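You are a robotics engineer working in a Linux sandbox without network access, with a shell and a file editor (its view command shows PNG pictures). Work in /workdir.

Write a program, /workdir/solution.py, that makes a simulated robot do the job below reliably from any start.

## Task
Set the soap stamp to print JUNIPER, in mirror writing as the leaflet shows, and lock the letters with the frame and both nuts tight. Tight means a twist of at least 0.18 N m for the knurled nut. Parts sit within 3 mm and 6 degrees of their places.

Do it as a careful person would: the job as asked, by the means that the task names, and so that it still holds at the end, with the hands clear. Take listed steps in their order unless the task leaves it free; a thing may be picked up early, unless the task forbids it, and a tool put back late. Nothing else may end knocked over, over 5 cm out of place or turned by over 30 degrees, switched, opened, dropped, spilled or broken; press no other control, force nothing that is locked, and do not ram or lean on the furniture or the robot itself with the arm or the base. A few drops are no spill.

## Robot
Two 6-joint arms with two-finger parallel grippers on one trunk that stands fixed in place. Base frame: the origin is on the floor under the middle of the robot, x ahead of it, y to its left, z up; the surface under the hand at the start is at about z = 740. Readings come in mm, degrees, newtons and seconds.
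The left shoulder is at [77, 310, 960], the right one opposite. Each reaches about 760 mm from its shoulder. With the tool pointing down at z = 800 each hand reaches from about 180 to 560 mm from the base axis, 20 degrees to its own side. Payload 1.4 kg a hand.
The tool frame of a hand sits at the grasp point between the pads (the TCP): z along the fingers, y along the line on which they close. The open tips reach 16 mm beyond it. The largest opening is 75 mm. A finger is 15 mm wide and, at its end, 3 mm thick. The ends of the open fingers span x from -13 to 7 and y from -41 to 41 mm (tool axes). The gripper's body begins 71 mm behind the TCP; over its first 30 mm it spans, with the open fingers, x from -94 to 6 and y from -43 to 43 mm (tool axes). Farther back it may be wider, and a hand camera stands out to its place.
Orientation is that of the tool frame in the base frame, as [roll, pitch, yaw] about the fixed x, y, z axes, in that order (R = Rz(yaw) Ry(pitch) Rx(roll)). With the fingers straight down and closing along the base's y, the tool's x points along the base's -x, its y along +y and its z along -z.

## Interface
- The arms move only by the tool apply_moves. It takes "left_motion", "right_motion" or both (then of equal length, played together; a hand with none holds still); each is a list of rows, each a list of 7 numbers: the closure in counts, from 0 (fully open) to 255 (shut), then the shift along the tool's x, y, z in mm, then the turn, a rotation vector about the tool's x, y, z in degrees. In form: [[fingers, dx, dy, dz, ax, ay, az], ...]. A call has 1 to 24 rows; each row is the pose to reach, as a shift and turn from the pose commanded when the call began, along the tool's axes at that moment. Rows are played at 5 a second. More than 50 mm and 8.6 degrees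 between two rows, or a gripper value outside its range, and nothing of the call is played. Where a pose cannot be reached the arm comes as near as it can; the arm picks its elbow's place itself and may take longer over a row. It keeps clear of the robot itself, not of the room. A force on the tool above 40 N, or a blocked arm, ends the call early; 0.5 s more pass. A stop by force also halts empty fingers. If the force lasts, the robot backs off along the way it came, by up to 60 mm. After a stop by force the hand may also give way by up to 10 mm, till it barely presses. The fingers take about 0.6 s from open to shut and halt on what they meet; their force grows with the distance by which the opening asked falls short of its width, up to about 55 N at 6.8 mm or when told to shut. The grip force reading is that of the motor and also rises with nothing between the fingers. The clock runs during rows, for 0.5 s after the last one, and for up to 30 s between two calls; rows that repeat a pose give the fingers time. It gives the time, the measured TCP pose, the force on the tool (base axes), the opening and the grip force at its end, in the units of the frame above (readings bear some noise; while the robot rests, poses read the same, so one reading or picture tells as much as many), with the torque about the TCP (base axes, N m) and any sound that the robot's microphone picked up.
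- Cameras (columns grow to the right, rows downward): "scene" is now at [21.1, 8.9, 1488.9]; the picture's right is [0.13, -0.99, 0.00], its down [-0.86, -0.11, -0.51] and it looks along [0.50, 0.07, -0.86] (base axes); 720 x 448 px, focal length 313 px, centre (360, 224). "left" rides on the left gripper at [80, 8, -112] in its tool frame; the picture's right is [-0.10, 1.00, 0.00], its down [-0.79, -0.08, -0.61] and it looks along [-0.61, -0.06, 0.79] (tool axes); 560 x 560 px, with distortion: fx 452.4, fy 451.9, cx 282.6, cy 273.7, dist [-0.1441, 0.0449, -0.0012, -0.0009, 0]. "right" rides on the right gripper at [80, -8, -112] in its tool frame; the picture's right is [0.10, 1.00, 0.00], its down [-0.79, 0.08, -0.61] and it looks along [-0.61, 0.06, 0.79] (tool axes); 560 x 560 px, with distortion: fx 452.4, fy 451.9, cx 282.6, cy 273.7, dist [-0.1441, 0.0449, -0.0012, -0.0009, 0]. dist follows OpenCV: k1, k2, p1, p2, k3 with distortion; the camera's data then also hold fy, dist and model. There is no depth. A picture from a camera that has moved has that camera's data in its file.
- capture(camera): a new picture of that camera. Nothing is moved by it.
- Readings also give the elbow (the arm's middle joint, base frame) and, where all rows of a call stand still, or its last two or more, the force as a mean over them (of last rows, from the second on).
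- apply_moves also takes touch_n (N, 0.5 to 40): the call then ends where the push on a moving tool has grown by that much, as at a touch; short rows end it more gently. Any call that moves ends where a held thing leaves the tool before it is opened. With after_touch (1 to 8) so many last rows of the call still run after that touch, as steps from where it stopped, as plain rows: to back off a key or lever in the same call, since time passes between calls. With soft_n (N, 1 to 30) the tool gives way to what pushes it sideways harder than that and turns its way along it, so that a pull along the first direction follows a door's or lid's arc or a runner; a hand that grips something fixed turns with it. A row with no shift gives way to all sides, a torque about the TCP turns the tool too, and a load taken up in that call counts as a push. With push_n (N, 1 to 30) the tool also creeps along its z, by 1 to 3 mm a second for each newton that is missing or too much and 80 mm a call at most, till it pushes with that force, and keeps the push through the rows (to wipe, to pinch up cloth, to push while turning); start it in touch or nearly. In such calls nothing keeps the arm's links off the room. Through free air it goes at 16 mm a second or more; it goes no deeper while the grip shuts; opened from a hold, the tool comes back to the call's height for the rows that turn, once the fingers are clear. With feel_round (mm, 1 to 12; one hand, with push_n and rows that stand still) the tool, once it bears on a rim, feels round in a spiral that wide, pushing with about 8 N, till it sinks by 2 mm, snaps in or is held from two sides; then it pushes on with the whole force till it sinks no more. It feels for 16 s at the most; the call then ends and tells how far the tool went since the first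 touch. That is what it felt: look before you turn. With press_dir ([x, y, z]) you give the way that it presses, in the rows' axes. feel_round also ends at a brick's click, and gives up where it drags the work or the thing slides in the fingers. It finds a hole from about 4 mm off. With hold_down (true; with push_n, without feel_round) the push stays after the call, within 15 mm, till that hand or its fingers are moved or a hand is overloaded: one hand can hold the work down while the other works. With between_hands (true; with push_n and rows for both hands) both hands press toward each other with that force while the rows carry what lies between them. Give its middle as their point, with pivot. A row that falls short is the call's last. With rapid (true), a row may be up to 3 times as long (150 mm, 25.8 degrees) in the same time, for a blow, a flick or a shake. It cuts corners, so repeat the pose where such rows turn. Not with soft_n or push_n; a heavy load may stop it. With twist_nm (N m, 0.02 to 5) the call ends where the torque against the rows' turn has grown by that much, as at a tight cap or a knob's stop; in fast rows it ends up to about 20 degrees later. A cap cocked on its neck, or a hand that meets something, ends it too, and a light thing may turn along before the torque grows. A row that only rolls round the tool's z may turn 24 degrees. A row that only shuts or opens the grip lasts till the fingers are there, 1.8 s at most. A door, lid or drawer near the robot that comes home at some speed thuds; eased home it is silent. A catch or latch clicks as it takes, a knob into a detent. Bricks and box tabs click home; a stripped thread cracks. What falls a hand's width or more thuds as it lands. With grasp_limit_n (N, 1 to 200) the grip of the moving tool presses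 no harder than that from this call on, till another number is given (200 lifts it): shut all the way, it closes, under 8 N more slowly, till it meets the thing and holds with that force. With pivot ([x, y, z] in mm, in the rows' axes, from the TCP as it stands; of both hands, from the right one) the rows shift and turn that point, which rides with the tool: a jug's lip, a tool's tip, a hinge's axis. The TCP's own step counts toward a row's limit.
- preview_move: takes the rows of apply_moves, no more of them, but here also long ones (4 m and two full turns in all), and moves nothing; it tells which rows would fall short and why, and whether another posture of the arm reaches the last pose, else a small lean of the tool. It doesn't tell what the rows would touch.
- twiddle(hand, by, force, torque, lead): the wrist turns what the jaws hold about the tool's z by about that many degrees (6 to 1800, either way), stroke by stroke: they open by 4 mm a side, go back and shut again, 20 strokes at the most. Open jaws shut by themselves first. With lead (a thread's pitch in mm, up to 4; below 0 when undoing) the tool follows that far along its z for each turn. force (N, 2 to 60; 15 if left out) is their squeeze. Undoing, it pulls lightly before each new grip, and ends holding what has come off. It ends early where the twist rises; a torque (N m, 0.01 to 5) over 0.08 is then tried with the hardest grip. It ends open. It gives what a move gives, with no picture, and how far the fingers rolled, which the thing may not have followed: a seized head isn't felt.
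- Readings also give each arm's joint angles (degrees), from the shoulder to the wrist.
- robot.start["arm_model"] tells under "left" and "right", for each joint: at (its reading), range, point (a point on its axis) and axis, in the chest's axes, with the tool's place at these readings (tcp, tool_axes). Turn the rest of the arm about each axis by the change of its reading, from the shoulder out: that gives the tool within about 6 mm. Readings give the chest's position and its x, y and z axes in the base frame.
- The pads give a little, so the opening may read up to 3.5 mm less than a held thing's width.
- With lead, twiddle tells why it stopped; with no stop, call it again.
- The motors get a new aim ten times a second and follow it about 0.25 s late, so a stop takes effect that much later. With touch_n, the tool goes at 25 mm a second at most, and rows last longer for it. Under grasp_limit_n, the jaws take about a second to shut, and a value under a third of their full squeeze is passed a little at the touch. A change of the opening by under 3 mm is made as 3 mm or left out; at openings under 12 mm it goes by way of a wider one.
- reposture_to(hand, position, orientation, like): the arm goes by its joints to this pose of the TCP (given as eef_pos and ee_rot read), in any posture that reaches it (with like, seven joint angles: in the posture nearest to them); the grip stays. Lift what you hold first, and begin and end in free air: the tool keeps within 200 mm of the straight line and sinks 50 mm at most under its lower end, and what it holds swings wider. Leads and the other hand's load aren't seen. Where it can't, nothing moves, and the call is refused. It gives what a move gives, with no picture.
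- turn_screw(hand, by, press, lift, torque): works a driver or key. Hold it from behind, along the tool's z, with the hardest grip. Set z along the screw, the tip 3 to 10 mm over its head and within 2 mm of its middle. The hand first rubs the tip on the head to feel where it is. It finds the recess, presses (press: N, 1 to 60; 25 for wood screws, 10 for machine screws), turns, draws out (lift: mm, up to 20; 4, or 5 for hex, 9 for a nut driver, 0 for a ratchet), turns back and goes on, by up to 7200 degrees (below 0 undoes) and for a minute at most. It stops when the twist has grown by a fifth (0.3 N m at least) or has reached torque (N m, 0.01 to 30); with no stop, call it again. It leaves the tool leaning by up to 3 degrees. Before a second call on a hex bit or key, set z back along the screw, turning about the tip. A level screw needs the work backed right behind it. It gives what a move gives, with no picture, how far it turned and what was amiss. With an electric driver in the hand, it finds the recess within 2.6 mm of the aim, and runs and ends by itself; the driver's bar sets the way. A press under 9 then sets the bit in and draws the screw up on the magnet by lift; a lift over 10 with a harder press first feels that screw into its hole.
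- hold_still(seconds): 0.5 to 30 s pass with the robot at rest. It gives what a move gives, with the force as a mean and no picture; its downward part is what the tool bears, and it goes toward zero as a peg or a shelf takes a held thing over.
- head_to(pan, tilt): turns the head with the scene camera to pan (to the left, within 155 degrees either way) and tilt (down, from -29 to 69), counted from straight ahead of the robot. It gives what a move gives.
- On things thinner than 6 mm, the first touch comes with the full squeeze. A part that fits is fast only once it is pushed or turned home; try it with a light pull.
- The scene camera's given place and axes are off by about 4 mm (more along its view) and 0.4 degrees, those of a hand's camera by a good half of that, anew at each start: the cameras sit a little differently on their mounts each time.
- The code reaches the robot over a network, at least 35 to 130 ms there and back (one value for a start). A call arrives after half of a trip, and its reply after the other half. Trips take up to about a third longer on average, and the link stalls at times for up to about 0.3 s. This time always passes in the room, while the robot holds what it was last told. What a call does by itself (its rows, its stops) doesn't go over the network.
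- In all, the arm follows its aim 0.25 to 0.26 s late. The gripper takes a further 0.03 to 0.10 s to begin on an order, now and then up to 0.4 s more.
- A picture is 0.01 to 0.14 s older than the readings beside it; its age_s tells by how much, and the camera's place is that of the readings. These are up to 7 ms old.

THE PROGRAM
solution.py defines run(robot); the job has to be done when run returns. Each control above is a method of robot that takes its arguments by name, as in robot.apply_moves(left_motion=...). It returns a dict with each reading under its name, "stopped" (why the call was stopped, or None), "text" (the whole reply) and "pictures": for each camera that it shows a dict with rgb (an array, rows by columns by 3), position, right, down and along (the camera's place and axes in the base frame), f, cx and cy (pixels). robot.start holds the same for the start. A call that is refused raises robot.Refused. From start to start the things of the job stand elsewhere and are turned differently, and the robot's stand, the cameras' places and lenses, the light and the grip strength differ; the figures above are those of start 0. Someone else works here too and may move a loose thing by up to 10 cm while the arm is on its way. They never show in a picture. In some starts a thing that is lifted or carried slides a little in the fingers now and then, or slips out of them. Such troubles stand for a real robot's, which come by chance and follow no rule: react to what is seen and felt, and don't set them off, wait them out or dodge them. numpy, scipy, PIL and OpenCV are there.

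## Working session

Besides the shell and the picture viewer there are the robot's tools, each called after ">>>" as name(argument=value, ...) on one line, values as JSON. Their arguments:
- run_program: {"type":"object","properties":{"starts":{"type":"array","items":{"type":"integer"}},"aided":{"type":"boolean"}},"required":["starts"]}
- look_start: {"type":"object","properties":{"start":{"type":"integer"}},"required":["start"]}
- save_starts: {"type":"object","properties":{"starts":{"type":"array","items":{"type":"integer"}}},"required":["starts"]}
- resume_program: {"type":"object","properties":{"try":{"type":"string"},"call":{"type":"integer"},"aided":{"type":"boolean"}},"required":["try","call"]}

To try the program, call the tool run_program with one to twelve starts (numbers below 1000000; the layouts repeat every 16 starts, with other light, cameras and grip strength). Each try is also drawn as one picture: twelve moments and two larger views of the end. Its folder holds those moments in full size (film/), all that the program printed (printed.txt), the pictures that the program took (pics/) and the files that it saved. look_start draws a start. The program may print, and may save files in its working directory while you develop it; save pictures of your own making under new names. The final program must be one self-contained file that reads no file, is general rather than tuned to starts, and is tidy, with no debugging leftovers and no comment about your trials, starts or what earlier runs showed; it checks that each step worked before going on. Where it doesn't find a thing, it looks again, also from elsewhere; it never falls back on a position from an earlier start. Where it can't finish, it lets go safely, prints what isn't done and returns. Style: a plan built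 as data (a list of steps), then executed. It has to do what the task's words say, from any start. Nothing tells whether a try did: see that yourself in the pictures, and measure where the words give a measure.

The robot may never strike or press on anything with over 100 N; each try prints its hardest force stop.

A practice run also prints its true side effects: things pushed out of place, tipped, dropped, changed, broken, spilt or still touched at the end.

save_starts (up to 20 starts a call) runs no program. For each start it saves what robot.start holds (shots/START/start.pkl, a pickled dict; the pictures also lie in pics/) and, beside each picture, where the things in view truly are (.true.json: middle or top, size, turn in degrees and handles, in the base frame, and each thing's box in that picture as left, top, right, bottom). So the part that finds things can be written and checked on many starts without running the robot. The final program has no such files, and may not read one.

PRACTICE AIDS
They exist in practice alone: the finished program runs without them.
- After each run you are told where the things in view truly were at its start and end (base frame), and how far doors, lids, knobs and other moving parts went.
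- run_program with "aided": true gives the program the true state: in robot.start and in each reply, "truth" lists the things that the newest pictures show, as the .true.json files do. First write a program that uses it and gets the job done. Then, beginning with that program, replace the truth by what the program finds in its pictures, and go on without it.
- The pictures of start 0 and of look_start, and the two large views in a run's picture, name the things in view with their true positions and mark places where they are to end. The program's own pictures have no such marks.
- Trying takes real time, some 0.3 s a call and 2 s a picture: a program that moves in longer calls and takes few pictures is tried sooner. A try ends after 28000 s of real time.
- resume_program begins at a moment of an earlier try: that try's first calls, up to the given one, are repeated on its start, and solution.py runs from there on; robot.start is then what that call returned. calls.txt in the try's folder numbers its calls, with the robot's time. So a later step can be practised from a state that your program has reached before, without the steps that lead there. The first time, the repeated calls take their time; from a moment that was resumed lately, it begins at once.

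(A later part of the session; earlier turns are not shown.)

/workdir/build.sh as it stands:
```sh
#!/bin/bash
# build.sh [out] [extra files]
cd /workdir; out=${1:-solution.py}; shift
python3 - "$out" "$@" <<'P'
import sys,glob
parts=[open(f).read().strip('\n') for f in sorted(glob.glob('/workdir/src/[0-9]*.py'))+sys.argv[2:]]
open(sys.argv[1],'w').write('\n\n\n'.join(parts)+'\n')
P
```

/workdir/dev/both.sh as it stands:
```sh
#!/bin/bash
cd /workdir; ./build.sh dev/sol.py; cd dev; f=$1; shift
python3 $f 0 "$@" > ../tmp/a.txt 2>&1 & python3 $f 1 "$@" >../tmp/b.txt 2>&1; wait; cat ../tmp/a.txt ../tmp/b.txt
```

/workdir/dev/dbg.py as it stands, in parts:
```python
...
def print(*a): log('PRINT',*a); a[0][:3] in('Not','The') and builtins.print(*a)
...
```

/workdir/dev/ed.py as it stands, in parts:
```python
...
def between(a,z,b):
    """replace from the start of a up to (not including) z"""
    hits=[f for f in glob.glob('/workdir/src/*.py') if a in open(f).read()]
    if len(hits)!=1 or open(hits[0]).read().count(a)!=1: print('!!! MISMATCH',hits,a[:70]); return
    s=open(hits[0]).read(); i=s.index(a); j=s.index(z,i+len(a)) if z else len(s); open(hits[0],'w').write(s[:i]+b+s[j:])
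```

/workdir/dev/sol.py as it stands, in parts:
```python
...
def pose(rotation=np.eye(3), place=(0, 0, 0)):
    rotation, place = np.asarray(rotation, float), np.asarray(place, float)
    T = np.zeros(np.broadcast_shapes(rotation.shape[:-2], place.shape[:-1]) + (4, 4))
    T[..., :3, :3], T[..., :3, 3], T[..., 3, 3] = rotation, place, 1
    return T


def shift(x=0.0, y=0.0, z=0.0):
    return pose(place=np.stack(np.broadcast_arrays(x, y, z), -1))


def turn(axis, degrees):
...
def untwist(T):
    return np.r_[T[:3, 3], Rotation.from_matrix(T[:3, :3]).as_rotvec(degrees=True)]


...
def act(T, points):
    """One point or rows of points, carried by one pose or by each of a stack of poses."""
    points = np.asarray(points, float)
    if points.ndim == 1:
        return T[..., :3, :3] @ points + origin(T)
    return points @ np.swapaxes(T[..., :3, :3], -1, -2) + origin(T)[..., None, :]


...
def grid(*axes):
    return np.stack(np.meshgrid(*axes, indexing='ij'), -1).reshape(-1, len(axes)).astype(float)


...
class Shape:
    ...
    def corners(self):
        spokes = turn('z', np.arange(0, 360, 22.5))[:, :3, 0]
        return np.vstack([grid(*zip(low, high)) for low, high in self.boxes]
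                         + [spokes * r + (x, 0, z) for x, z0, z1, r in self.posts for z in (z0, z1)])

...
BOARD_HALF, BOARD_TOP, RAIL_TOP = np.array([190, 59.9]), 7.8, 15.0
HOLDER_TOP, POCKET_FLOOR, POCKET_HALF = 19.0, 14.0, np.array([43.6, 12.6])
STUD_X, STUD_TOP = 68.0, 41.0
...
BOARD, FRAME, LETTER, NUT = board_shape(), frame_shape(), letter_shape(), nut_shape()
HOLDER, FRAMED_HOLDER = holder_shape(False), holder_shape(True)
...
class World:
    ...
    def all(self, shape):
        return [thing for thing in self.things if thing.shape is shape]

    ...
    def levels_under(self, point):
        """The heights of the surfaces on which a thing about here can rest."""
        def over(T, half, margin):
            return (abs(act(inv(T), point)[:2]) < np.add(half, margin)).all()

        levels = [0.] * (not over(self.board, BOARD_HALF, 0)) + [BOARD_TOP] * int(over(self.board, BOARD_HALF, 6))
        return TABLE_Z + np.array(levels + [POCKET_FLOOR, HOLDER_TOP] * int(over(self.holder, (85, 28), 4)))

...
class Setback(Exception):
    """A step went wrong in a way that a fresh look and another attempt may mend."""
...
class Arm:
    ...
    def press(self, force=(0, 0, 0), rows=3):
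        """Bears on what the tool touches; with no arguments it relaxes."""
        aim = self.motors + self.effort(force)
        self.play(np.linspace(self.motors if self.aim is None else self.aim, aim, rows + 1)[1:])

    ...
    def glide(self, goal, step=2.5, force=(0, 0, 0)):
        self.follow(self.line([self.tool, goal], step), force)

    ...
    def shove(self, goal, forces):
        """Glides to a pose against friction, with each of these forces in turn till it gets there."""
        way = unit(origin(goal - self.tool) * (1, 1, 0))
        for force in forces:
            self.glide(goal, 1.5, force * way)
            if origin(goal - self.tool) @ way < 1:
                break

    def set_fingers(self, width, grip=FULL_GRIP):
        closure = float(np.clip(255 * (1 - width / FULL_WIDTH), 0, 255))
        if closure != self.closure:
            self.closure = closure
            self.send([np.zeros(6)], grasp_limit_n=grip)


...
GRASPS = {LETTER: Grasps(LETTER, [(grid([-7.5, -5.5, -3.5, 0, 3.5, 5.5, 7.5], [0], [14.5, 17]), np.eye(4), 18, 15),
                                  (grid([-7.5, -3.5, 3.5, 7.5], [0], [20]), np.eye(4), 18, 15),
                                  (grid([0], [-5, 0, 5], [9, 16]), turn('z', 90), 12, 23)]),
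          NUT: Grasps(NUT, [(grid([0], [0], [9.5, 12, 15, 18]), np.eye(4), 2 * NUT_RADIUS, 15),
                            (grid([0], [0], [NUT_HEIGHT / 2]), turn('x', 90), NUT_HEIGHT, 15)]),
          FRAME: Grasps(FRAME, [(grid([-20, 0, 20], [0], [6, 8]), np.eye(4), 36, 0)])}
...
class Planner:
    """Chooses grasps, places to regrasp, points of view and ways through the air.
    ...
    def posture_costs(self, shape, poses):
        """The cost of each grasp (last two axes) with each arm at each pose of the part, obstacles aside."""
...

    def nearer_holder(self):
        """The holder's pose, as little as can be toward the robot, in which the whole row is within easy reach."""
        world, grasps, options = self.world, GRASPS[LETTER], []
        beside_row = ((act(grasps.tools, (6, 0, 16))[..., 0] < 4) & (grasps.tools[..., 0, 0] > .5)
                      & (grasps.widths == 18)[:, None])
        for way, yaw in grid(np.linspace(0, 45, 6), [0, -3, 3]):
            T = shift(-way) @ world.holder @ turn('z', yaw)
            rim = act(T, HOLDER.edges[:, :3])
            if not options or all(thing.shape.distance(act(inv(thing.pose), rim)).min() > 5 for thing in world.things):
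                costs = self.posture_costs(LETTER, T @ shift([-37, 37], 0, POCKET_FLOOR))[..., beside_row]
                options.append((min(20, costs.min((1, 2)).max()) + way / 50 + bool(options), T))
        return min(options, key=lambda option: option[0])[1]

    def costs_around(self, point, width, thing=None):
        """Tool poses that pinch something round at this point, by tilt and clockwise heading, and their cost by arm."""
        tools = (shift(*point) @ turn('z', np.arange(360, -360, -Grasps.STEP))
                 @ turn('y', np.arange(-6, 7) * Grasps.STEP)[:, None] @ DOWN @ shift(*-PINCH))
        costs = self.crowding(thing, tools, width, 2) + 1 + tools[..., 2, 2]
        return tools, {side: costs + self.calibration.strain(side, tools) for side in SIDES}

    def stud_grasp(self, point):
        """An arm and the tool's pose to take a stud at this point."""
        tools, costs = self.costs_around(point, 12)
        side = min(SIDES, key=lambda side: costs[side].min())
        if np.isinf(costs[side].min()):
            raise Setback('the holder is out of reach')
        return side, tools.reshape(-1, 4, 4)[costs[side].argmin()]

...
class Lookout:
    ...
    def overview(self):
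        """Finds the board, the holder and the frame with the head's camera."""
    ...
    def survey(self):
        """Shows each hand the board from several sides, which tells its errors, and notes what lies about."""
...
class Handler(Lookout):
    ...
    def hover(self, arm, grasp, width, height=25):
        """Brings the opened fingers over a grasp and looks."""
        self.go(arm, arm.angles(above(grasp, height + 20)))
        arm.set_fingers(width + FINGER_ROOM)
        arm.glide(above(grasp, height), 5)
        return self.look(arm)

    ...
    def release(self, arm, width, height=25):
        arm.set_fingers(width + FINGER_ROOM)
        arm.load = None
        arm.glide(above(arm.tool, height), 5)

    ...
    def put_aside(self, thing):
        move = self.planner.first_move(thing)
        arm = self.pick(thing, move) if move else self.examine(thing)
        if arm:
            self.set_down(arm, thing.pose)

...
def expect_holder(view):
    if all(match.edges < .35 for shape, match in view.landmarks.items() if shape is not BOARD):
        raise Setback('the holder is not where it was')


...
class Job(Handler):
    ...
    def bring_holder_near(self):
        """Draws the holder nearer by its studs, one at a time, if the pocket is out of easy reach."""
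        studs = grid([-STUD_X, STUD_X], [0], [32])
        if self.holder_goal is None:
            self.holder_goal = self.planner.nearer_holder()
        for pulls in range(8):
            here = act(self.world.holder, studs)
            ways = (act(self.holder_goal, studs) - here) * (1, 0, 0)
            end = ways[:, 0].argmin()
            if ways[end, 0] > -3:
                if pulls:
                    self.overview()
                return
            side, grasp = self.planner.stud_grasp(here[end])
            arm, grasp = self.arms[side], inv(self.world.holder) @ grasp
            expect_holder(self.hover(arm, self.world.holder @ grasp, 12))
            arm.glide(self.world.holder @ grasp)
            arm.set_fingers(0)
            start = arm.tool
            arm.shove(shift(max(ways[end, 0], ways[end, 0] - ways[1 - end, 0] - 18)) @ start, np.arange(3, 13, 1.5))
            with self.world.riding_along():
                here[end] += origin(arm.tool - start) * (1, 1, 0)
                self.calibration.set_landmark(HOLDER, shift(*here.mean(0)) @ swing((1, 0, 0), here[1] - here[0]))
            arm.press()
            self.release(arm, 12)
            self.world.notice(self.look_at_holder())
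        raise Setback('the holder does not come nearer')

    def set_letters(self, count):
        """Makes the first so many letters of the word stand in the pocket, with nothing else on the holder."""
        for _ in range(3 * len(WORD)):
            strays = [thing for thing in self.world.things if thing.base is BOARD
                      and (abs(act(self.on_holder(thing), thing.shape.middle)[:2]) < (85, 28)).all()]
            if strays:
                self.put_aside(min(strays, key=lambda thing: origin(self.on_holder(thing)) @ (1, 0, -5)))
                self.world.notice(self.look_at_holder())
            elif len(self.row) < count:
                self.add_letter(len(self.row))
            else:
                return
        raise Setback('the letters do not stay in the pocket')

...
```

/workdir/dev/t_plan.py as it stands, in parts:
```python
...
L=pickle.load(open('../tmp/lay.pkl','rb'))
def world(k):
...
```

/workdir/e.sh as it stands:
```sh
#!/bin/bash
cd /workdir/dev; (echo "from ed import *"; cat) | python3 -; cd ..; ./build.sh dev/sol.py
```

```bash
cd /workdir/dev && cat > t3.py <<'E'
from t_plan import *
for k in (1,3,9,13,7,2,4,8,14,15,0,6):
    w,N=world(k); p=Planner(w); s=''
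    for e4 in (-7,-4,0,4,7):
        w.calibration.mean[[3,29]]=e4; H=p.nearer_holder()
        f=lambda T:p.posture_costs(FRAME,T[None]).min()
        s+='| %.0f %.1f %.1f '%((w.holder-H)[0,3],f(N['rame'].pose),f(H@shift(z=22)))
    print(k,L[k]['type board']['centre'][:2],L[k]['type holder']['centre'][:2],L[k]['type holder']['yaw'],s)
E
python3 t3.py
```

```text
1 [455.0, 40.0] [581.0, 46.0] -90.0 | 0 0.2 inf | 0 0.2 inf | 0 0.3 0.8 | 0 0.3 0.8 | 0 0.3 0.8 
3 [455.0, 140.0] [574.0, 161.0] -93.0 | 0 0.2 inf | 36 0.2 0.3 | 0 0.2 1.0 | 0 0.2 1.0 | 0 0.2 1.0 
9 [505.0, 40.0] [635.0, 62.0] -88.0 | 0 2.5 inf | 0 0.3 inf | 45 0.2 0.9 | 45 0.2 0.9 | 45 0.2 0.9 
13 [455.0, 90.0] [579.0, 119.0] -95.0 | 0 0.2 inf | 36 0.2 0.9 | 36 0.2 0.2 | 36 0.2 0.2 | 36 0.2 0.2 
7 [405.0, -10.0] [526.0, -41.0] -91.0 | 27 0.3 0.5 | 0 0.3 0.2 | 0 0.2 0.2 | 0 0.2 0.2 | 0 0.2 0.2 
2 [398.0, 26.0] [521.0, 76.0] -88.0 | 0 0.2 0.3 | 0 0.2 0.2 | 0 0.2 0.2 | 0 0.2 0.2 | 0 0.2 0.2 
4 [405.0, 140.0] [530.0, 213.0] -96.0 | 27 0.2 0.2 | 0 0.2 0.4 | 0 0.2 0.2 | 0 0.2 0.2 | 0 0.2 0.2 
8 [343.0, 20.0] [463.0, 41.0] -88.0 | 0 0.2 0.3 | 0 0.2 0.3 | 0 0.2 0.2 | 0 0.2 0.2 | 0 0.2 0.2 
14 [405.0, -10.0] [513.0, 27.0] -88.0 | 9 0.3 0.3 | 0 0.3 0.5 | 0 0.2 0.5 | 0 0.2 0.5 | 0 0.2 0.5 
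15 [357.0, 199.0] [466.0, 220.0] -91.0 | 0 0.2 0.2 | 0 0.2 0.2 | 0 0.2 0.2 | 0 0.2 0.2 | 0 0.2 0.2 
0 [405.0, 40.0] [528.0, 40.0] -90.0 | 36 0.2 0.2 | 0 0.2 0.2 | 0 0.2 0.2 | 0 0.2 0.2 | 0 0.2 0.2 
6 [405.0, 140.0] [528.0, 140.0] -90.0 | 9 0.2 0.2 | 0 0.2 0.2 | 0 0.2 0.2 | 0 0.2 0.2 | 0 0.2 0.2 
```

```bash
cd /workdir && ./e.sh <<'E'
between("    def nearer_holder(self):","    def costs_around","""    def in_the_way(self, holder):
        \"\"\"The things on the table that the holder would run into on its way to this pose.\"\"\"
        return [thing for thing in self.world.things if act(inv(self.world.board), thing.centre)[1] > BOARD_HALF[1] - 10
                and (abs(act(inv(holder), thing.centre)[:2]) < HOLDER_HALF + 21).all()]

    def nearer_holder(self):
        \"\"\"The holder's pose, as little as can be toward the robot, in which the whole row is within easy reach.\"\"\"
        world, grasps, options = self.world, GRASPS[LETTER], []
        beside_row = ((act(grasps.tools, (6, 0, 16))[..., 0] < 4) & (grasps.tools[..., 0, 0] > .5)
                      & (grasps.widths == 18)[:, None])
        for way, yaw in grid(np.linspace(0, 42, 7), [0, -3, 3, -6, 6, -10, 10, -15, 15, -20, 20]):
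            if abs(yaw) <= way / 2:
                T = shift(-way) @ world.holder @ turn('z', yaw)
                costs = self.posture_costs(LETTER, T @ shift([-37, 37], 0, POCKET_FLOOR))[..., beside_row]
                nudge = max(0, BOARD_HALF[1] + 2 - act(inv(world.board) @ T, HOLDER.corners())[:, 1].min())
                trouble = .6 + way / 60 + abs(yaw) / 40 + nudge / 10 + .5 * len(self.in_the_way(T)) if way else 0
                options.append((min(20, costs.min((1, 2)).max()) + trouble, T))
        return min(options, key=lambda option: option[0])[1]

""")
rep("HOLDER_TOP, POCKET_FLOOR, POCKET_HALF = 19.0, 14.0, np.array([43.6, 12.6])","HOLDER_HALF, HOLDER_TOP, POCKET_FLOOR, POCKET_HALF = np.array([85, 28]), 19.0, 14.0, np.array([43.6, 12.6])")
rep("int(over(self.holder, (85, 28), 4))","int(over(self.holder, HOLDER_HALF, 4))")
rep("[:2]) < (85, 28)).all()]","[:2]) < HOLDER_HALF).all()]")
between("        for pulls in range(8):","    def set_letters","""        for moves in range(16):
            here = act(self.world.holder, studs)
            ways = (here - act(self.holder_goal, studs))[:, 0]
            if ways.max() < 3:
                if moves:
                    self.survey()
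                return
            in_the_way = self.planner.in_the_way(self.holder_goal)
            if in_the_way:
                self.put_aside(in_the_way[0])
            else:
                self.pull_stud(here[ways.argmax()], min(ways.max(), np.ptp(ways) + 16, 32))
        raise Setback('the holder does not come nearer')

    def pull_stud(self, point, way):
        side, grasp = self.planner.stud_grasp(point)
        arm, grasp = self.arms[side], inv(self.world.holder) @ grasp
        expect_holder(self.hover(arm, self.world.holder @ grasp, 12))
        arm.glide(self.world.holder @ grasp)
        arm.set_fingers(0)
        arm.shove(shift(-way) @ arm.tool, np.arange(3, 19, 1.5))
        arm.press()
        self.release(arm, 12)
        self.overview()

""")
E
cd dev; cat > t3.py <<'E'
from t_plan import *
for k in (1,3,9,13,7,0)[int(sys.argv[1])::2]:
    w,N=world(k); p=Planner(w); s=''
    for e4 in (-7,-4,-2,0):
        w.calibration.mean[[3,29]]=e4; H=p.nearer_holder()
        f=lambda T:p.posture_costs(FRAME,T[None]).min()
        s+='| %.0f y%.0f n%.0f w%d F%.1f %.1f '%((w.holder-H)[0,3],untwist(inv(w.holder)@H)[5],60-act(inv(w.board)@H,HOLDER.corners())[:,1].min(),len(p.in_the_way(H)),f(N['rame'].pose),f(H@shift(z=22)))
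    print(k,s)
E
./both.sh t3.py; grep -n "holder look\|SET J" ../runs/023_start9/log.txt | head -5 | cut -c1-190
```

```text
1 | 42 y3 n8 w1 F0.2 0.9 | 35 y0 n-3 w1 F0.2 0.6 | 35 y0 n-3 w1 F0.2 0.2 | 0 y0 n-38 w0 F0.3 0.8 
9 | 0 y-0 n-39 w0 F2.5 inf | 0 y-0 n-39 w0 F0.3 inf | 42 y3 n7 w0 F0.2 1.5 | 42 y-0 n3 w0 F0.2 1.1 
7 | 28 y0 n-4 w0 F0.3 0.2 | 0 y0 n-32 w0 F0.3 0.2 | 0 y0 n-32 w0 F0.2 0.2 | 0 y0 n-32 w0 F0.2 0.2 
3 | 28 y10 n7 w0 F0.2 0.8 | 21 y10 n0 w0 F0.2 0.2 | 21 y6 n-6 w0 F0.2 0.2 | 21 y-0 n-6 w0 F0.2 0.2 
13 | 35 y10 n6 w0 F0.2 0.9 | 21 y10 n-8 w0 F0.2 0.4 | 21 y10 n-8 w0 F0.2 0.2 | 14 y6 n-21 w0 F0.2 0.2 
0 | 28 y-3 n-3 w0 F0.2 0.3 | 0 y0 n-35 w0 F0.2 0.2 | 0 y0 n-35 w0 F0.2 0.2 | 0 y0 n-35 w0 F0.2 0.2 
38:[39 121s]   holder look [627.3  65.9 -81.5] [('type hol', [627.0, 64.0, 760.0], -82.0, 0), ('type boa', [505.0, 40.0, 747.0], -90.0, 0)]
39:[56 165s]   holder look [610.4  62.5 -94.1] [('type hol', [610.0, 61.0, 760.0], -94.0, 0), ('type boa', [505.0, 40.0, 747.0], -90.0, 0)]
41:[75 210s]   holder look [596.7  65.2 -84.3] [('type hol', [597.0, 63.0, 760.0], -84.0, 0), ('type boa', [502.0, 39.0, 747.0], -89.0, 0)]
42:[91 250s]   holder look [592.1  63.7 -87.6] [('type hol', [592.0, 62.0, 760.0], -88.0, 0), ('type boa', [502.0, 39.0, 747.0], -89.0, 0)]
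62:[131 333s] SET J [37.] [[592.0, 62.0, 760.0]] j[37  0 26]/0 cpu 88
```

```bash
cd /workdir && ls && wc -l src/*.py && cat build.sh && cat dev/full.py
```

```text
build.sh
dev
e.sh
pics
runs
shots
solution.py
src
src_ctx3
src_ctx4
src_ctx5
src_ctx6
start0
tmp
   141 src/10_geometry.py
   268 src/20_shapes.py
   282 src/30_vision.py
   179 src/40_calibration.py
   317 src/50_world.py
   145 src/60_motion.py
   293 src/70_planning.py
   150 src/75_lookout.py
   521 src/80_job.py
  2296 total
#!/bin/bash
# build.sh [out] [extra files]
cd /workdir; out=${1:-solution.py}; shift
python3 - "$out" "$@" <<'P'
import sys,glob
parts=[open(f).read().strip('\n') for f in sorted(glob.glob('/workdir/src/[0-9]*.py'))+sys.argv[2:]]
open(sys.argv[1],'w').write('\n\n\n'.join(parts)+'\n')
P
PLAN[:]=[(t,getattr(Job,a.__name__),*r) for t,a,*r in PLAN]
_run=run
def run(robot):
    if 160<=int(os.getcwd().split('start')[-1].split('_')[0])<320:
        del PLAN[2:9]; Job.set_letters.__defaults__; _sl=Job.set_letters; Job.set_letters=lambda j,n:_sl(j,0)
    try: _run(Spy(robot))
    except Exception: log('CRASH',traceback.format_exc()[-900:])
    log('END cpu %.0f'%time.process_time())
```

```bash
cd /workdir && cat src/80_job.py
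```

```text
# ---------------------------------------------------------------------------------------------------- handling

PROBES = turn('z', np.arange(9) * 137.5)[:, :3, 0] * np.c_[[0, 0, 0, .8, .9, 1, 1.2, 1.4, 1.6]]


def above(tool, height):
    """The tool's pose when it is drawn up by that much within the plane of its pads."""
    return shift(*height * unit((0, 0, 1) - tool[:3, 1] * tool[2, 1])) @ tool


class Handler(Lookout):
    """Picks things up, turns them over and sets them down."""

    def hover(self, arm, grasp, width, height=25):
        """Brings the opened fingers over a grasp and looks."""
        self.go(arm, arm.angles(above(grasp, height + 20)))
        arm.set_fingers(width + FINGER_ROOM)
        arm.glide(above(grasp, height), 5)
        return self.look(arm)

    def pick(self, thing, move):
        """Gives the arm with the thing lifted, or None if the thing was not where it had been seen."""
        arm, planned = self.arms[move.side], thing.pose
        height = max(22, TABLE_Z + 42 - act(planned @ move.grasp, PINCH)[2])
        self.world.notice(self.hover(arm, planned @ move.grasp, move.width, height))
        grasp = thing.pose @ move.grasp
        if (not thing.missed and alike(thing.shape, thing.pose, planned, 12, 12)
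                and np.isfinite(self.planner.crowding(thing, grasp[None], move.width, .2)[0])):
            arm.follow(arm.line([arm.tool, above(grasp, height - 5), grasp], 2.5))
            arm.set_fingers(0)
            if move.width - 4 < arm.width < move.width + 1.5:
                arm.load, arm.held, thing.base = thing, clamped(thing.shape, inv(arm.tool) @ thing.pose), BOARD
                arm.glide(shift(z=height + 5) @ arm.tool, 6)
                return arm
            self.release(arm, max(move.width, arm.width))
            self.world.forget(thing)
        self.planner.blame_last_grasp()
        self.examine(thing)
        thing.missed = False
        return None

    def release(self, arm, width, height=25):
        arm.set_fingers(width + FINGER_ROOM)
        arm.load = None
        arm.glide(above(arm.tool, height), 5)

    def look_at_load(self, arm):
        """Finds how the held thing now sits in the fingers; False if it cannot be made out."""
        if arm.width < 6:
            raise Setback('the part has slipped out of the fingers')
        match = sight_in_hand(self.look(arm), arm.load.shape, arm.tool, arm.held)
        if match.edges > .4:
            arm.held = inv(arm.tool) @ match.pose
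            arm.update_load()
        return match.edges > .4

    def bring_to(self, arm, goal):
        self.go(arm, arm.angles(goal @ inv(arm.held)))
        return self.look_at_load(arm)

    def set_down(self, arm, wanted):
        thing, lift = arm.load, shift(z=35)
        if thing.shape is FRAME:
            rests = twins(FRAME, self.world.board @ RAILS)
            rest = rests[self.planner.placing_costs(arm, rests).argmin()]
            self.bring_to(arm, lift @ rest)
        else:
            self.bring_to(arm, lift @ self.planner.resting_pose(arm, wanted))
            self.world.notice(self.view, thing)
            rest = self.planner.resting_pose(arm, wanted)
            if not alike(thing.shape, lift @ rest, thing.pose, 15, 25):
                self.bring_to(arm, lift @ rest)
        arm.follow(arm.line([arm.tool] + [shift(z=z) @ rest @ inv(arm.held) for z in (30, -.7)], 3))
        self.release(arm, arm.width)
        thing.pose, thing.score, thing.missed = squared(thing.shape, rest, (0, 0, 1)), 0, True
        self.world.notice(self.look(arm))

    def put_aside(self, thing):
        move = self.planner.first_move(thing)
        arm = self.pick(thing, move) if move else self.examine(thing)
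        if arm:
            self.set_down(arm, thing.pose)

    def line_up(self, arm, goals, offset):
        """Brings the held thing near one of the goals; gives its index if the thing can be taken on to there."""
        goals = self.world.holder @ goals
        costs = (np.minimum(20, self.planner.placing_costs(arm, goals))
                 + self.planner.placing_costs(arm, shift(*offset) @ goals) / 2)
        choice, before = costs.argmin(), self.world.holder
        if np.isfinite(costs[choice]) and self.bring_to(arm, shift(*offset) @ goals[choice]):
            expect_holder(self.view)
            if np.isfinite(self.planner.placing_costs(arm, self.world.holder @ inv(before) @ goals[[choice]])[0]):
                return choice
        return None

    def deliver(self, find, goals, offset, insert):
        """Takes the thing that `find` gives, regrasping as needed, to one of the goal poses in the holder's frame.

        The thing is looked at `offset` from the goal. From there `insert`, given the arm and the goal's index, either
        puts it in place or lifts it clear again, and tells which. Gives the arm, which still holds the thing.
        """
        for _ in range(12):
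            thing = find()
            move = self.planner.first_move(thing, self.world.holder @ goals)
            arm = self.pick(thing, move) if move else self.examine(thing)
            if arm and move.stopover is not None:
                self.set_down(arm, move.stopover)
            elif arm:
                for _ in range(5):
                    choice = self.line_up(arm, goals, offset)
                    if choice is None:
                        break
                    if insert(arm, choice):
                        return arm
                self.planner.blame_last_grasp()
                self.set_down(arm, thing.pose)
        raise Setback('the part does not get to its place')

    @staticmethod
    def dip(arm, goal, top, depth):
        """Lowers the held thing from `top` above a pose toward `depth` below it; True once it has passed that pose.

        Where it lands on a rim, it is lifted and lowered again, aimed off by what it missed, and then round about.
        """
        aside = np.zeros(3)
        for probe in PROBES:
            arm.follow(arm.line([arm.tool] + [shift(*aside + probe + (0, 0, z)) @ goal @ inv(arm.held)
                                              for z in (top, -depth)], 1.5))
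            miss = origin(arm.load.pose - goal)
            if miss[2] < 0:
                return True
            aside = np.clip(aside - .6 * (miss - probe) * (1, 1, 0), -3, 3)
        return False

    def let_go(self):
        """Leaves both hands empty and over the work. What has slipped out is forgotten, and so will be sought."""
        for arm in self.arms.values():
            if arm.closure == 255:
                arm.read(self.robot.hold_still(seconds=1))
                if arm.load and arm.width < 6:
                    self.world.forget(arm.load)
                    arm.load = None
                if arm.load:
                    arm.glide(shift(z=max(0, TABLE_Z + 65 - arm.load.centre[2])) @ arm.tool, 3)
                    self.set_down(arm, arm.load.pose)
                    continue
                arm.set_fingers(arm.width + FINGER_ROOM)
            arm.load = None
            if arm.tool[2, 3] < TABLE_Z + 80:
                arm.glide(shift(z=TABLE_Z + 85 - arm.tool[2, 3]) @ arm.tool, 5)

    def recover(self):
        """After a setback: empties the hands, then looks at the whole table and closely at where it happened."""
        self.planner.blame_last_grasp()
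        spot = min((act(arm.tool, PINCH) for arm in self.arms.values()), key=lambda point: point[2])
        self.let_go()
        self.overview()
        if self.shots and self.world.in_work_area(spot):
            points = grid(spot[0] + np.arange(-40, 41, 20), spot[1] + np.arange(-40, 41, 20), [TABLE_Z + 15])
            for distance in (300, 230):
                self.world.notice(self.look_at(points, np.ones(len(points)), distance))

    def withdraw(self):
        self.let_go()
        for arm in self.arms.values():
            self.park(arm)


def expect_holder(view):
    if all(match.edges < .35 for shape, match in view.landmarks.items() if shape is not BOARD):
        raise Setback('the holder is not where it was')


# --------------------------------------------------------------------------------------------------------- job

LETTER_WIDTH, ENTRY_ROLL = 12.0, 9.0
SPIN_GRIP, TIGHTENING_STEP = 8, 2.5
TIGHT = .4  # the reading of the twist includes the wrist's friction, hence the margin over 0.18 N m


def letter_pose(index, gap=0.0, lean=1, inset=POCKET_HALF[1] - 12, height=0.0, roll=0.0):
    """A letter's pose in the holder's frame: `gap` from the row so far, and leaning toward one long wall of the pocket.

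    The low edge of its foot is `inset` from that wall and `height` over the floor.
    """
    return (shift(POCKET_HALF[0] - (index + .5) * LETTER_WIDTH - gap, lean * (inset - POCKET_HALF[1]),
                  POCKET_FLOOR + height) @ turn('x', lean * roll) @ shift(y=lean * 12))


class Job(Handler):
    """The steps of the job. Each one checks its result, and may be called again after a setback."""

    def __init__(self, robot):
        super().__init__(robot)
        self.row, self.nuts, self.holder_goal = [], {}, None

    def on_holder(self, thing):
        return inv(self.world.holder) @ thing.pose

    def along_holder(self, *vector):
        return self.world.holder[:3, :3] @ vector

    def look_at_holder(self):
        """Looks from across the row and a little aslant, so that heights show."""
        def aslant(cameras):
            toward = unit(act(inv(self.world.holder), cameras) - (0, 0, STUD_TOP))
            return np.exp(-(toward[:, 0] ** 2 + (abs(toward[:, 1]) - .45) ** 2) / .06)

        points = act(self.world.holder, grid(np.linspace(-60, 60, 9), [0], [STUD_TOP]))
        return self.look_at(points, np.ones(len(points)), 215, liking=aslant)

    def bring_holder_near(self):
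        """Draws the holder nearer by its studs, one at a time, if the pocket is out of easy reach."""
        studs = grid([-STUD_X, STUD_X], [0], [32])
        if self.holder_goal is None:
            self.holder_goal = self.planner.nearer_holder()
        for moves in range(16):
            here = act(self.world.holder, studs)
            ways = (here - act(self.holder_goal, studs))[:, 0]
            if ways.max() < 3:
                if moves:
                    self.survey()
                return
            in_the_way = self.planner.in_the_way(self.holder_goal)
            if in_the_way:
                self.put_aside(in_the_way[0])
            else:
                self.pull_stud(here[ways.argmax()], min(ways.max(), np.ptp(ways) + 16, 32))
        raise Setback('the holder does not come nearer')

    def pull_stud(self, point, way):
        side, grasp = self.planner.stud_grasp(point)
        arm, grasp = self.arms[side], inv(self.world.holder) @ grasp
        expect_holder(self.hover(arm, self.world.holder @ grasp, 12))
        arm.glide(self.world.holder @ grasp)
        arm.set_fingers(0)
        arm.shove(shift(-way) @ arm.tool, np.arange(3, 19, 1.5))
        arm.press()
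        self.release(arm, 12)
        self.overview()

    def set_letters(self, count):
        """Makes the first so many letters of the word stand in the pocket, with nothing else on the holder."""
        for _ in range(3 * len(WORD)):
            strays = [thing for thing in self.world.things if thing.base is BOARD
                      and (abs(act(self.on_holder(thing), thing.shape.middle)[:2]) < HOLDER_HALF).all()]
            if strays:
                self.put_aside(min(strays, key=lambda thing: origin(self.on_holder(thing)) @ (1, 0, -5)))
                self.world.notice(self.look_at_holder())
            elif len(self.row) < count:
                self.add_letter(len(self.row))
            else:
                return
        raise Setback('the letters do not stay in the pocket')

    def gap_before(self, index, letter):
        return (letter_pose(index) - self.on_holder(letter))[0, 3]

    def add_letter(self, index):
        char = WORD[index]
        ways = list(itertools.product((1, -1), turn('z', [0, 180] if char in REVERSIBLE else [0])))
        goals = np.array([letter_pose(index, .3, lean, .5, 0, ENTRY_ROLL / 2) @ facing for lean, facing in ways])
        slack = self.gap_before(index - 1, self.row[-1]) if self.row else 0
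        arm = self.deliver(lambda: self.identified(char), shift(-slack) @ goals, (-26, 0, 36),
                           lambda arm, choice: self.slip_in(arm, index, slack, *ways[choice]))
        letter = arm.load
        self.release(arm, arm.width)
        letter.base, letter.pose = HOLDER, self.world.holder @ letter_pose(index, self.gap_before(index, letter))
        self.row.append(letter)
        self.look(arm)
        self.proofread(max(0, index - 1))

    def slip_in(self, arm, index, slack, lean, facing):
        """Dips one edge of the foot into the pocket, stands the letter up along that wall and closes up the row.

        `slack` is the sum of the gaps in the row so far. The last letter has to close them before it goes in.
        """
        def at(gap, inset, height, roll):
            return self.world.holder @ letter_pose(index, gap, lean, inset, height, roll) @ facing @ inv(arm.held)

        def seated():
            return act(self.on_holder(letter), grid([0], [-12, 12], [0]))[:, 2].max() < POCKET_FLOOR + 3.5

        def close_up(weight, *stance):
            for force in (1, 2, 3.5, 5):
                before = self.gap_before(index, letter)
                arm.glide(at(-1, *stance), 1.5, self.along_holder(force, 0, -weight))
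                arm.press((0, 0, -weight), rows=2)
                after = self.gap_before(index, letter)
                if after < .8 or after < 2 and before - after < .3:
                    break

        letter, last = arm.load, index == len(WORD) - 1
        mark, clear = glyph_offset(self.view, letter.pose, WORD[index])
        roll = 1 if self.calibration.strain(arm.side, at(0, .3, 0, 1)) < 2.5 else ENTRY_ROLL / 2
        arm.follow(arm.line([arm.tool] + [at(slack + 5, 3, z, ENTRY_ROLL) for z in (30, 9)], 3))
        self.look(arm)
        if last and slack > .7:
            close_up(0, 3, 8, ENTRY_ROLL)
        gap = 1.2 if last else slack + 4.5
        if self.dip(arm, at(gap, 3, 3, ENTRY_ROLL) @ arm.held, 5, 4.5):
            arm.press(self.along_holder(0, -2 * lean, -1.5))
            arm.glide(at(gap, .3, 0, roll), 2, self.along_holder(0, -lean, -2.5))
            arm.press((0, 0, -1.2), rows=2)
        if seated():
            if not last:
                close_up(1.2, .6, .3, roll)
            arm.press((0, 0, -2.2), rows=2)
            slid = norm(glyph_offset(self.look(arm), letter.pose, WORD[index])[0] - mark)
            if seated() and not (clear and slid > 1.3):
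                return True
        arm.glide(shift(*self.along_holder(-3, 0, 30)) @ arm.tool, 3)
        return False

    def proofread(self, first=0):
        """Reads the row in the latest view, or in further ones. From a letter that is amiss on, it counts as loose."""
        def reads(index):
            (x, y), clear = glyph_offset(self.view, self.world.holder @ letter_pose(index, 3), WORD[index])
            if clear and x < 5 and abs(y) < 1.8:
                self.row[index].pose = self.world.holder @ letter_pose(index, max(0, 3 - x))
                return True
            return False

        unread = range(first, len(self.row))
        for looks_left in (3, 2, 1, 0):
            unread = [index for index in unread if not reads(index)]
            if not unread:
                return
            if looks_left:
                self.look_at_holder()
        expect_holder(self.view)
        for letter in self.row[unread[0]:]:
            letter.base, letter.score = BOARD, 0
        del self.row[unread[0]:]
        raise Setback(f'letter {WORD[unread[0]]} is not in its place')

    def put_on_frame(self):
        seats = twins(FRAME, shift(.4, 0, FRAME_SEAT))

        def lower(arm, choice):
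            arm.carry(self.world.holder @ shift(z=28) @ seats[choice])
            self.look_at_load(arm)
            seat = self.world.holder @ seats[choice]
            if self.dip(arm, shift(z=18) @ seat, 8, 4) and self.dip(arm, shift(z=11) @ seat, 7, 4):
                arm.carry(shift(z=-2) @ seat, 1.5)
                self.look_at_load(arm)
                if alike(FRAME, arm.load.pose, self.world.holder @ seats[choice], 3.5, 4):
                    return True
            arm.carry(shift(z=32) @ seat, 2)
            return False

        self.set_letters(len(WORD))
        self.look_at_holder()
        self.proofread()
        arm = self.deliver(lambda: self.search(lambda: self.world.all(FRAME), 'the frame')[0], shift(z=2) @ seats,
                           (0, 0, 42), lower)
        frame = arm.load
        self.release(arm, arm.width, 35)
        view = self.look(arm)
        seat = self.world.holder @ seats[0]
        match = sight_frame(view, view.free, seat)
        if not (convincing(FRAME, match) and alike(FRAME, match.pose, seat, 3, 3)):
            raise Setback('the frame does not lie on the holder')
        frame.base, frame.pose = HOLDER, seat
        self.look(arm)

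    def start_nut(self, end):
        """Puts a nut over the stud at one end, down to where the thread begins."""
        goals = twins(NUT, shift(end * STUD_X, 0, THREAD_START))

        def lower(arm, choice):
            arm.carry(self.world.holder @ shift(z=22) @ goals[choice])
            self.look_at_load(arm)
            if self.dip(arm, self.world.holder @ shift(z=3.5) @ goals[choice], 7.5, 5.5):
                arm.press((0, 0, -4))
                self.look_at_load(arm)
                if alike(NUT, self.on_holder(arm.load), goals[choice], 4, 12):
                    arm.press()
                    return True
            arm.glide(shift(z=18) @ arm.tool)
            return False

        arm = self.deliver(lambda: self.search(lambda: self.world.loose(NUT), 'a nut')[0], goals, (0, 0, 32), lower)
        nut = arm.load
        self.release(arm, arm.width)
        nut.base, nut.pose = HOLDER, self.world.holder @ goals[0]
        self.look(arm)
        if not abs(self.nut_offset(nut)) < 3:
            self.world.forget(nut)
            raise Setback('the nut is not on its stud')
        self.nuts[end] = nut

    def nut_offset(self, nut):
        """How much higher on its stud a nut is seen than it is thought to be; if that is much, by several views."""
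        offsets = []
        while True:
            match = max((refine(self.view, self.view.free, NUT, shift(z=z) @ nut.pose, [.3, .3, 1.5, .5, .5, 1])
                         for z in np.arange(-2, 7, 2)), key=lambda m: m.score)
            offsets.append((match.pose - nut.pose)[2, 3] if convincing(NUT, match) else np.inf)
            if abs(offsets[-1]) < 1.5 or len(offsets) == 3:
                return min(offsets, key=abs)
            self.look_at_holder()

    def over_nut(self, nut):
        """Brings open fingers round a nut. Gives the arm, its angles by how far the nut is turned, and how far it can be."""
        side, grasps = self.planner.stroke(nut)
        arm = self.arms[side]

        def turned(degrees):
            return arm.angles(shift(*origin(nut.pose)) @ turn('z', -degrees) @ grasps[0])

        expect_holder(self.hover(arm, shift(*origin(nut.pose)) @ grasps[0], 2 * NUT_RADIUS))
        arm.glide(shift(*origin(nut.pose)) @ grasps[0])
        return arm, turned, (len(grasps) - 1) * Grasps.STEP

    @staticmethod
    def grip_nut(arm, grip):
        arm.set_fingers(0, grip)
        if abs(arm.width - 2 * NUT_RADIUS) > 4:
            raise Setback('the fingers missed the nut')

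    def run_down(self, end):
        """Spins a nut till it all but touches the frame, which would tip if one nut were home long before the other."""
        nut = self.nuts[end]
        arm, turned, span = self.over_nut(nut)
        while (left := (self.on_holder(nut)[2, 3] - FRAME_TOP - .08) / THREAD_PITCH * 360) > 5:
            arc = np.linspace(0, min(left, span), 2 + int(min(left, span) / 8))
            self.grip_nut(arm, SPIN_GRIP)
            nut.pose = shift(z=-arc[-1] / 360 * THREAD_PITCH) @ nut.pose
            arm.follow([turned(angle) for angle in arc[1:]], (0, 0, -1.5))
            arm.press(rows=1)
            arm.set_fingers(2 * NUT_RADIUS + FINGER_ROOM)
            if left > span + 5:
                arm.follow([turned(angle) for angle in arc[-2::-1]])
        self.release(arm, 2 * NUT_RADIUS)
        self.expect_unturned(arm, 1)
        self.expect_down(nut)

    def expect_down(self, nut):
        offset = self.nut_offset(nut)
        if offset > 1.5:
            nut.pose = shift(z=offset - 1 if np.isfinite(offset) else 0) @ nut.pose
            raise Setback('the nut is not down on the frame')

    def tighten(self, end, twist_nm):
        """Turns a nut on, a little at a time, till it resists with that twist twice running."""
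        arm, turned, span = self.over_nut(self.nuts[end])
        self.expect_unturned(arm, 1)
        for _ in range(int(540 / span)):
            self.grip_nut(arm, FULL_GRIP)
            twist_before, strained = 0, 0
            for angle in np.arange(TIGHTENING_STEP, span, TIGHTENING_STEP):
                arm.follow([turned(angle)], (0, 0, -1.5))
                if min(twist_before, arm.moment[2]) >= twist_nm or arm.moment[2] > 2 * TIGHT:
                    arm.press()
                    self.release(arm, 2 * NUT_RADIUS)
                    self.expect_unturned(arm, 2)
                    return
                twist_before, strained = arm.moment[2], strained + (arm.moment[2] > TIGHT / 2)
                if strained == 7:
                    self.expect_unturned(arm, 6)
                    strained = 0
            arm.press()
            arm.set_fingers(2 * NUT_RADIUS + FINGER_ROOM)
            arm.follow([turned(angle) for angle in np.arange(span, -1, -Grasps.STEP)])
        raise Setback('the nut does not get tight')

    def expect_unturned(self, arm, degrees):
        """Looks at the holder, which may have turned along by about so many degrees."""
        self.calibration.loosen(HOLDER, degrees, degrees)
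        expect_holder(self.look(arm))
        if not alike(HOLDER, self.world.holder, self.holder_goal, 120, 15):
            raise Setback('the holder turns along with the nut')

    def inspect(self):
        """A last look at the word, the frame and the nuts."""
        self.look_at_holder()
        for nut in self.nuts.values():
            self.expect_down(nut)
        self.proofread()


# -------------------------------------------------------------------------------------------------------- plan

ATTEMPTS = 6
PLAN = [('look over the table', Job.survey),
        ('have the holder within reach', Job.bring_holder_near),
        *[(f'set letter {char}', Job.set_letters, count) for count, char in enumerate(WORD, 1)],
        ('put the frame over the letters', Job.put_on_frame),
        ('start the first nut', Job.start_nut, -1),
        ('run the first nut down', Job.run_down, -1),
        ('start the second nut', Job.start_nut, 1),
        ('run the second nut down', Job.run_down, 1),
        ('make the second nut snug', Job.tighten, 1, TIGHT / 2),
        ('tighten the first nut', Job.tighten, -1, TIGHT),
        ('tighten the second nut', Job.tighten, 1, TIGHT),
        ('try the first nut once more', Job.tighten, -1, TIGHT),
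        ('inspect the stamp', Job.inspect)]


def carry_out(job, title, action, *arguments):
    """Does one step of the plan, with a fresh look after each setback; tells whether it is done."""
    for attempt in range(ATTEMPTS):
        try:
            if attempt:
                job.recover()
            action(job, *arguments)
        except (Setback, job.robot.Refused) as setback:
            print(f'{title}: {setback}')
        else:
            job.planner.fines.clear()
            return True
    return False


def run(robot):
    job = Job(robot)
    undone = list(itertools.dropwhile(lambda step: carry_out(job, *step), PLAN))
    if not carry_out(job, 'take the hands away', Job.withdraw):
        undone.append(('take the hands away',))
    print('Not done: ' + '; '.join(step[0] for step in undone) if undone else f'The stamp is set to {WORD} and locked.')
```

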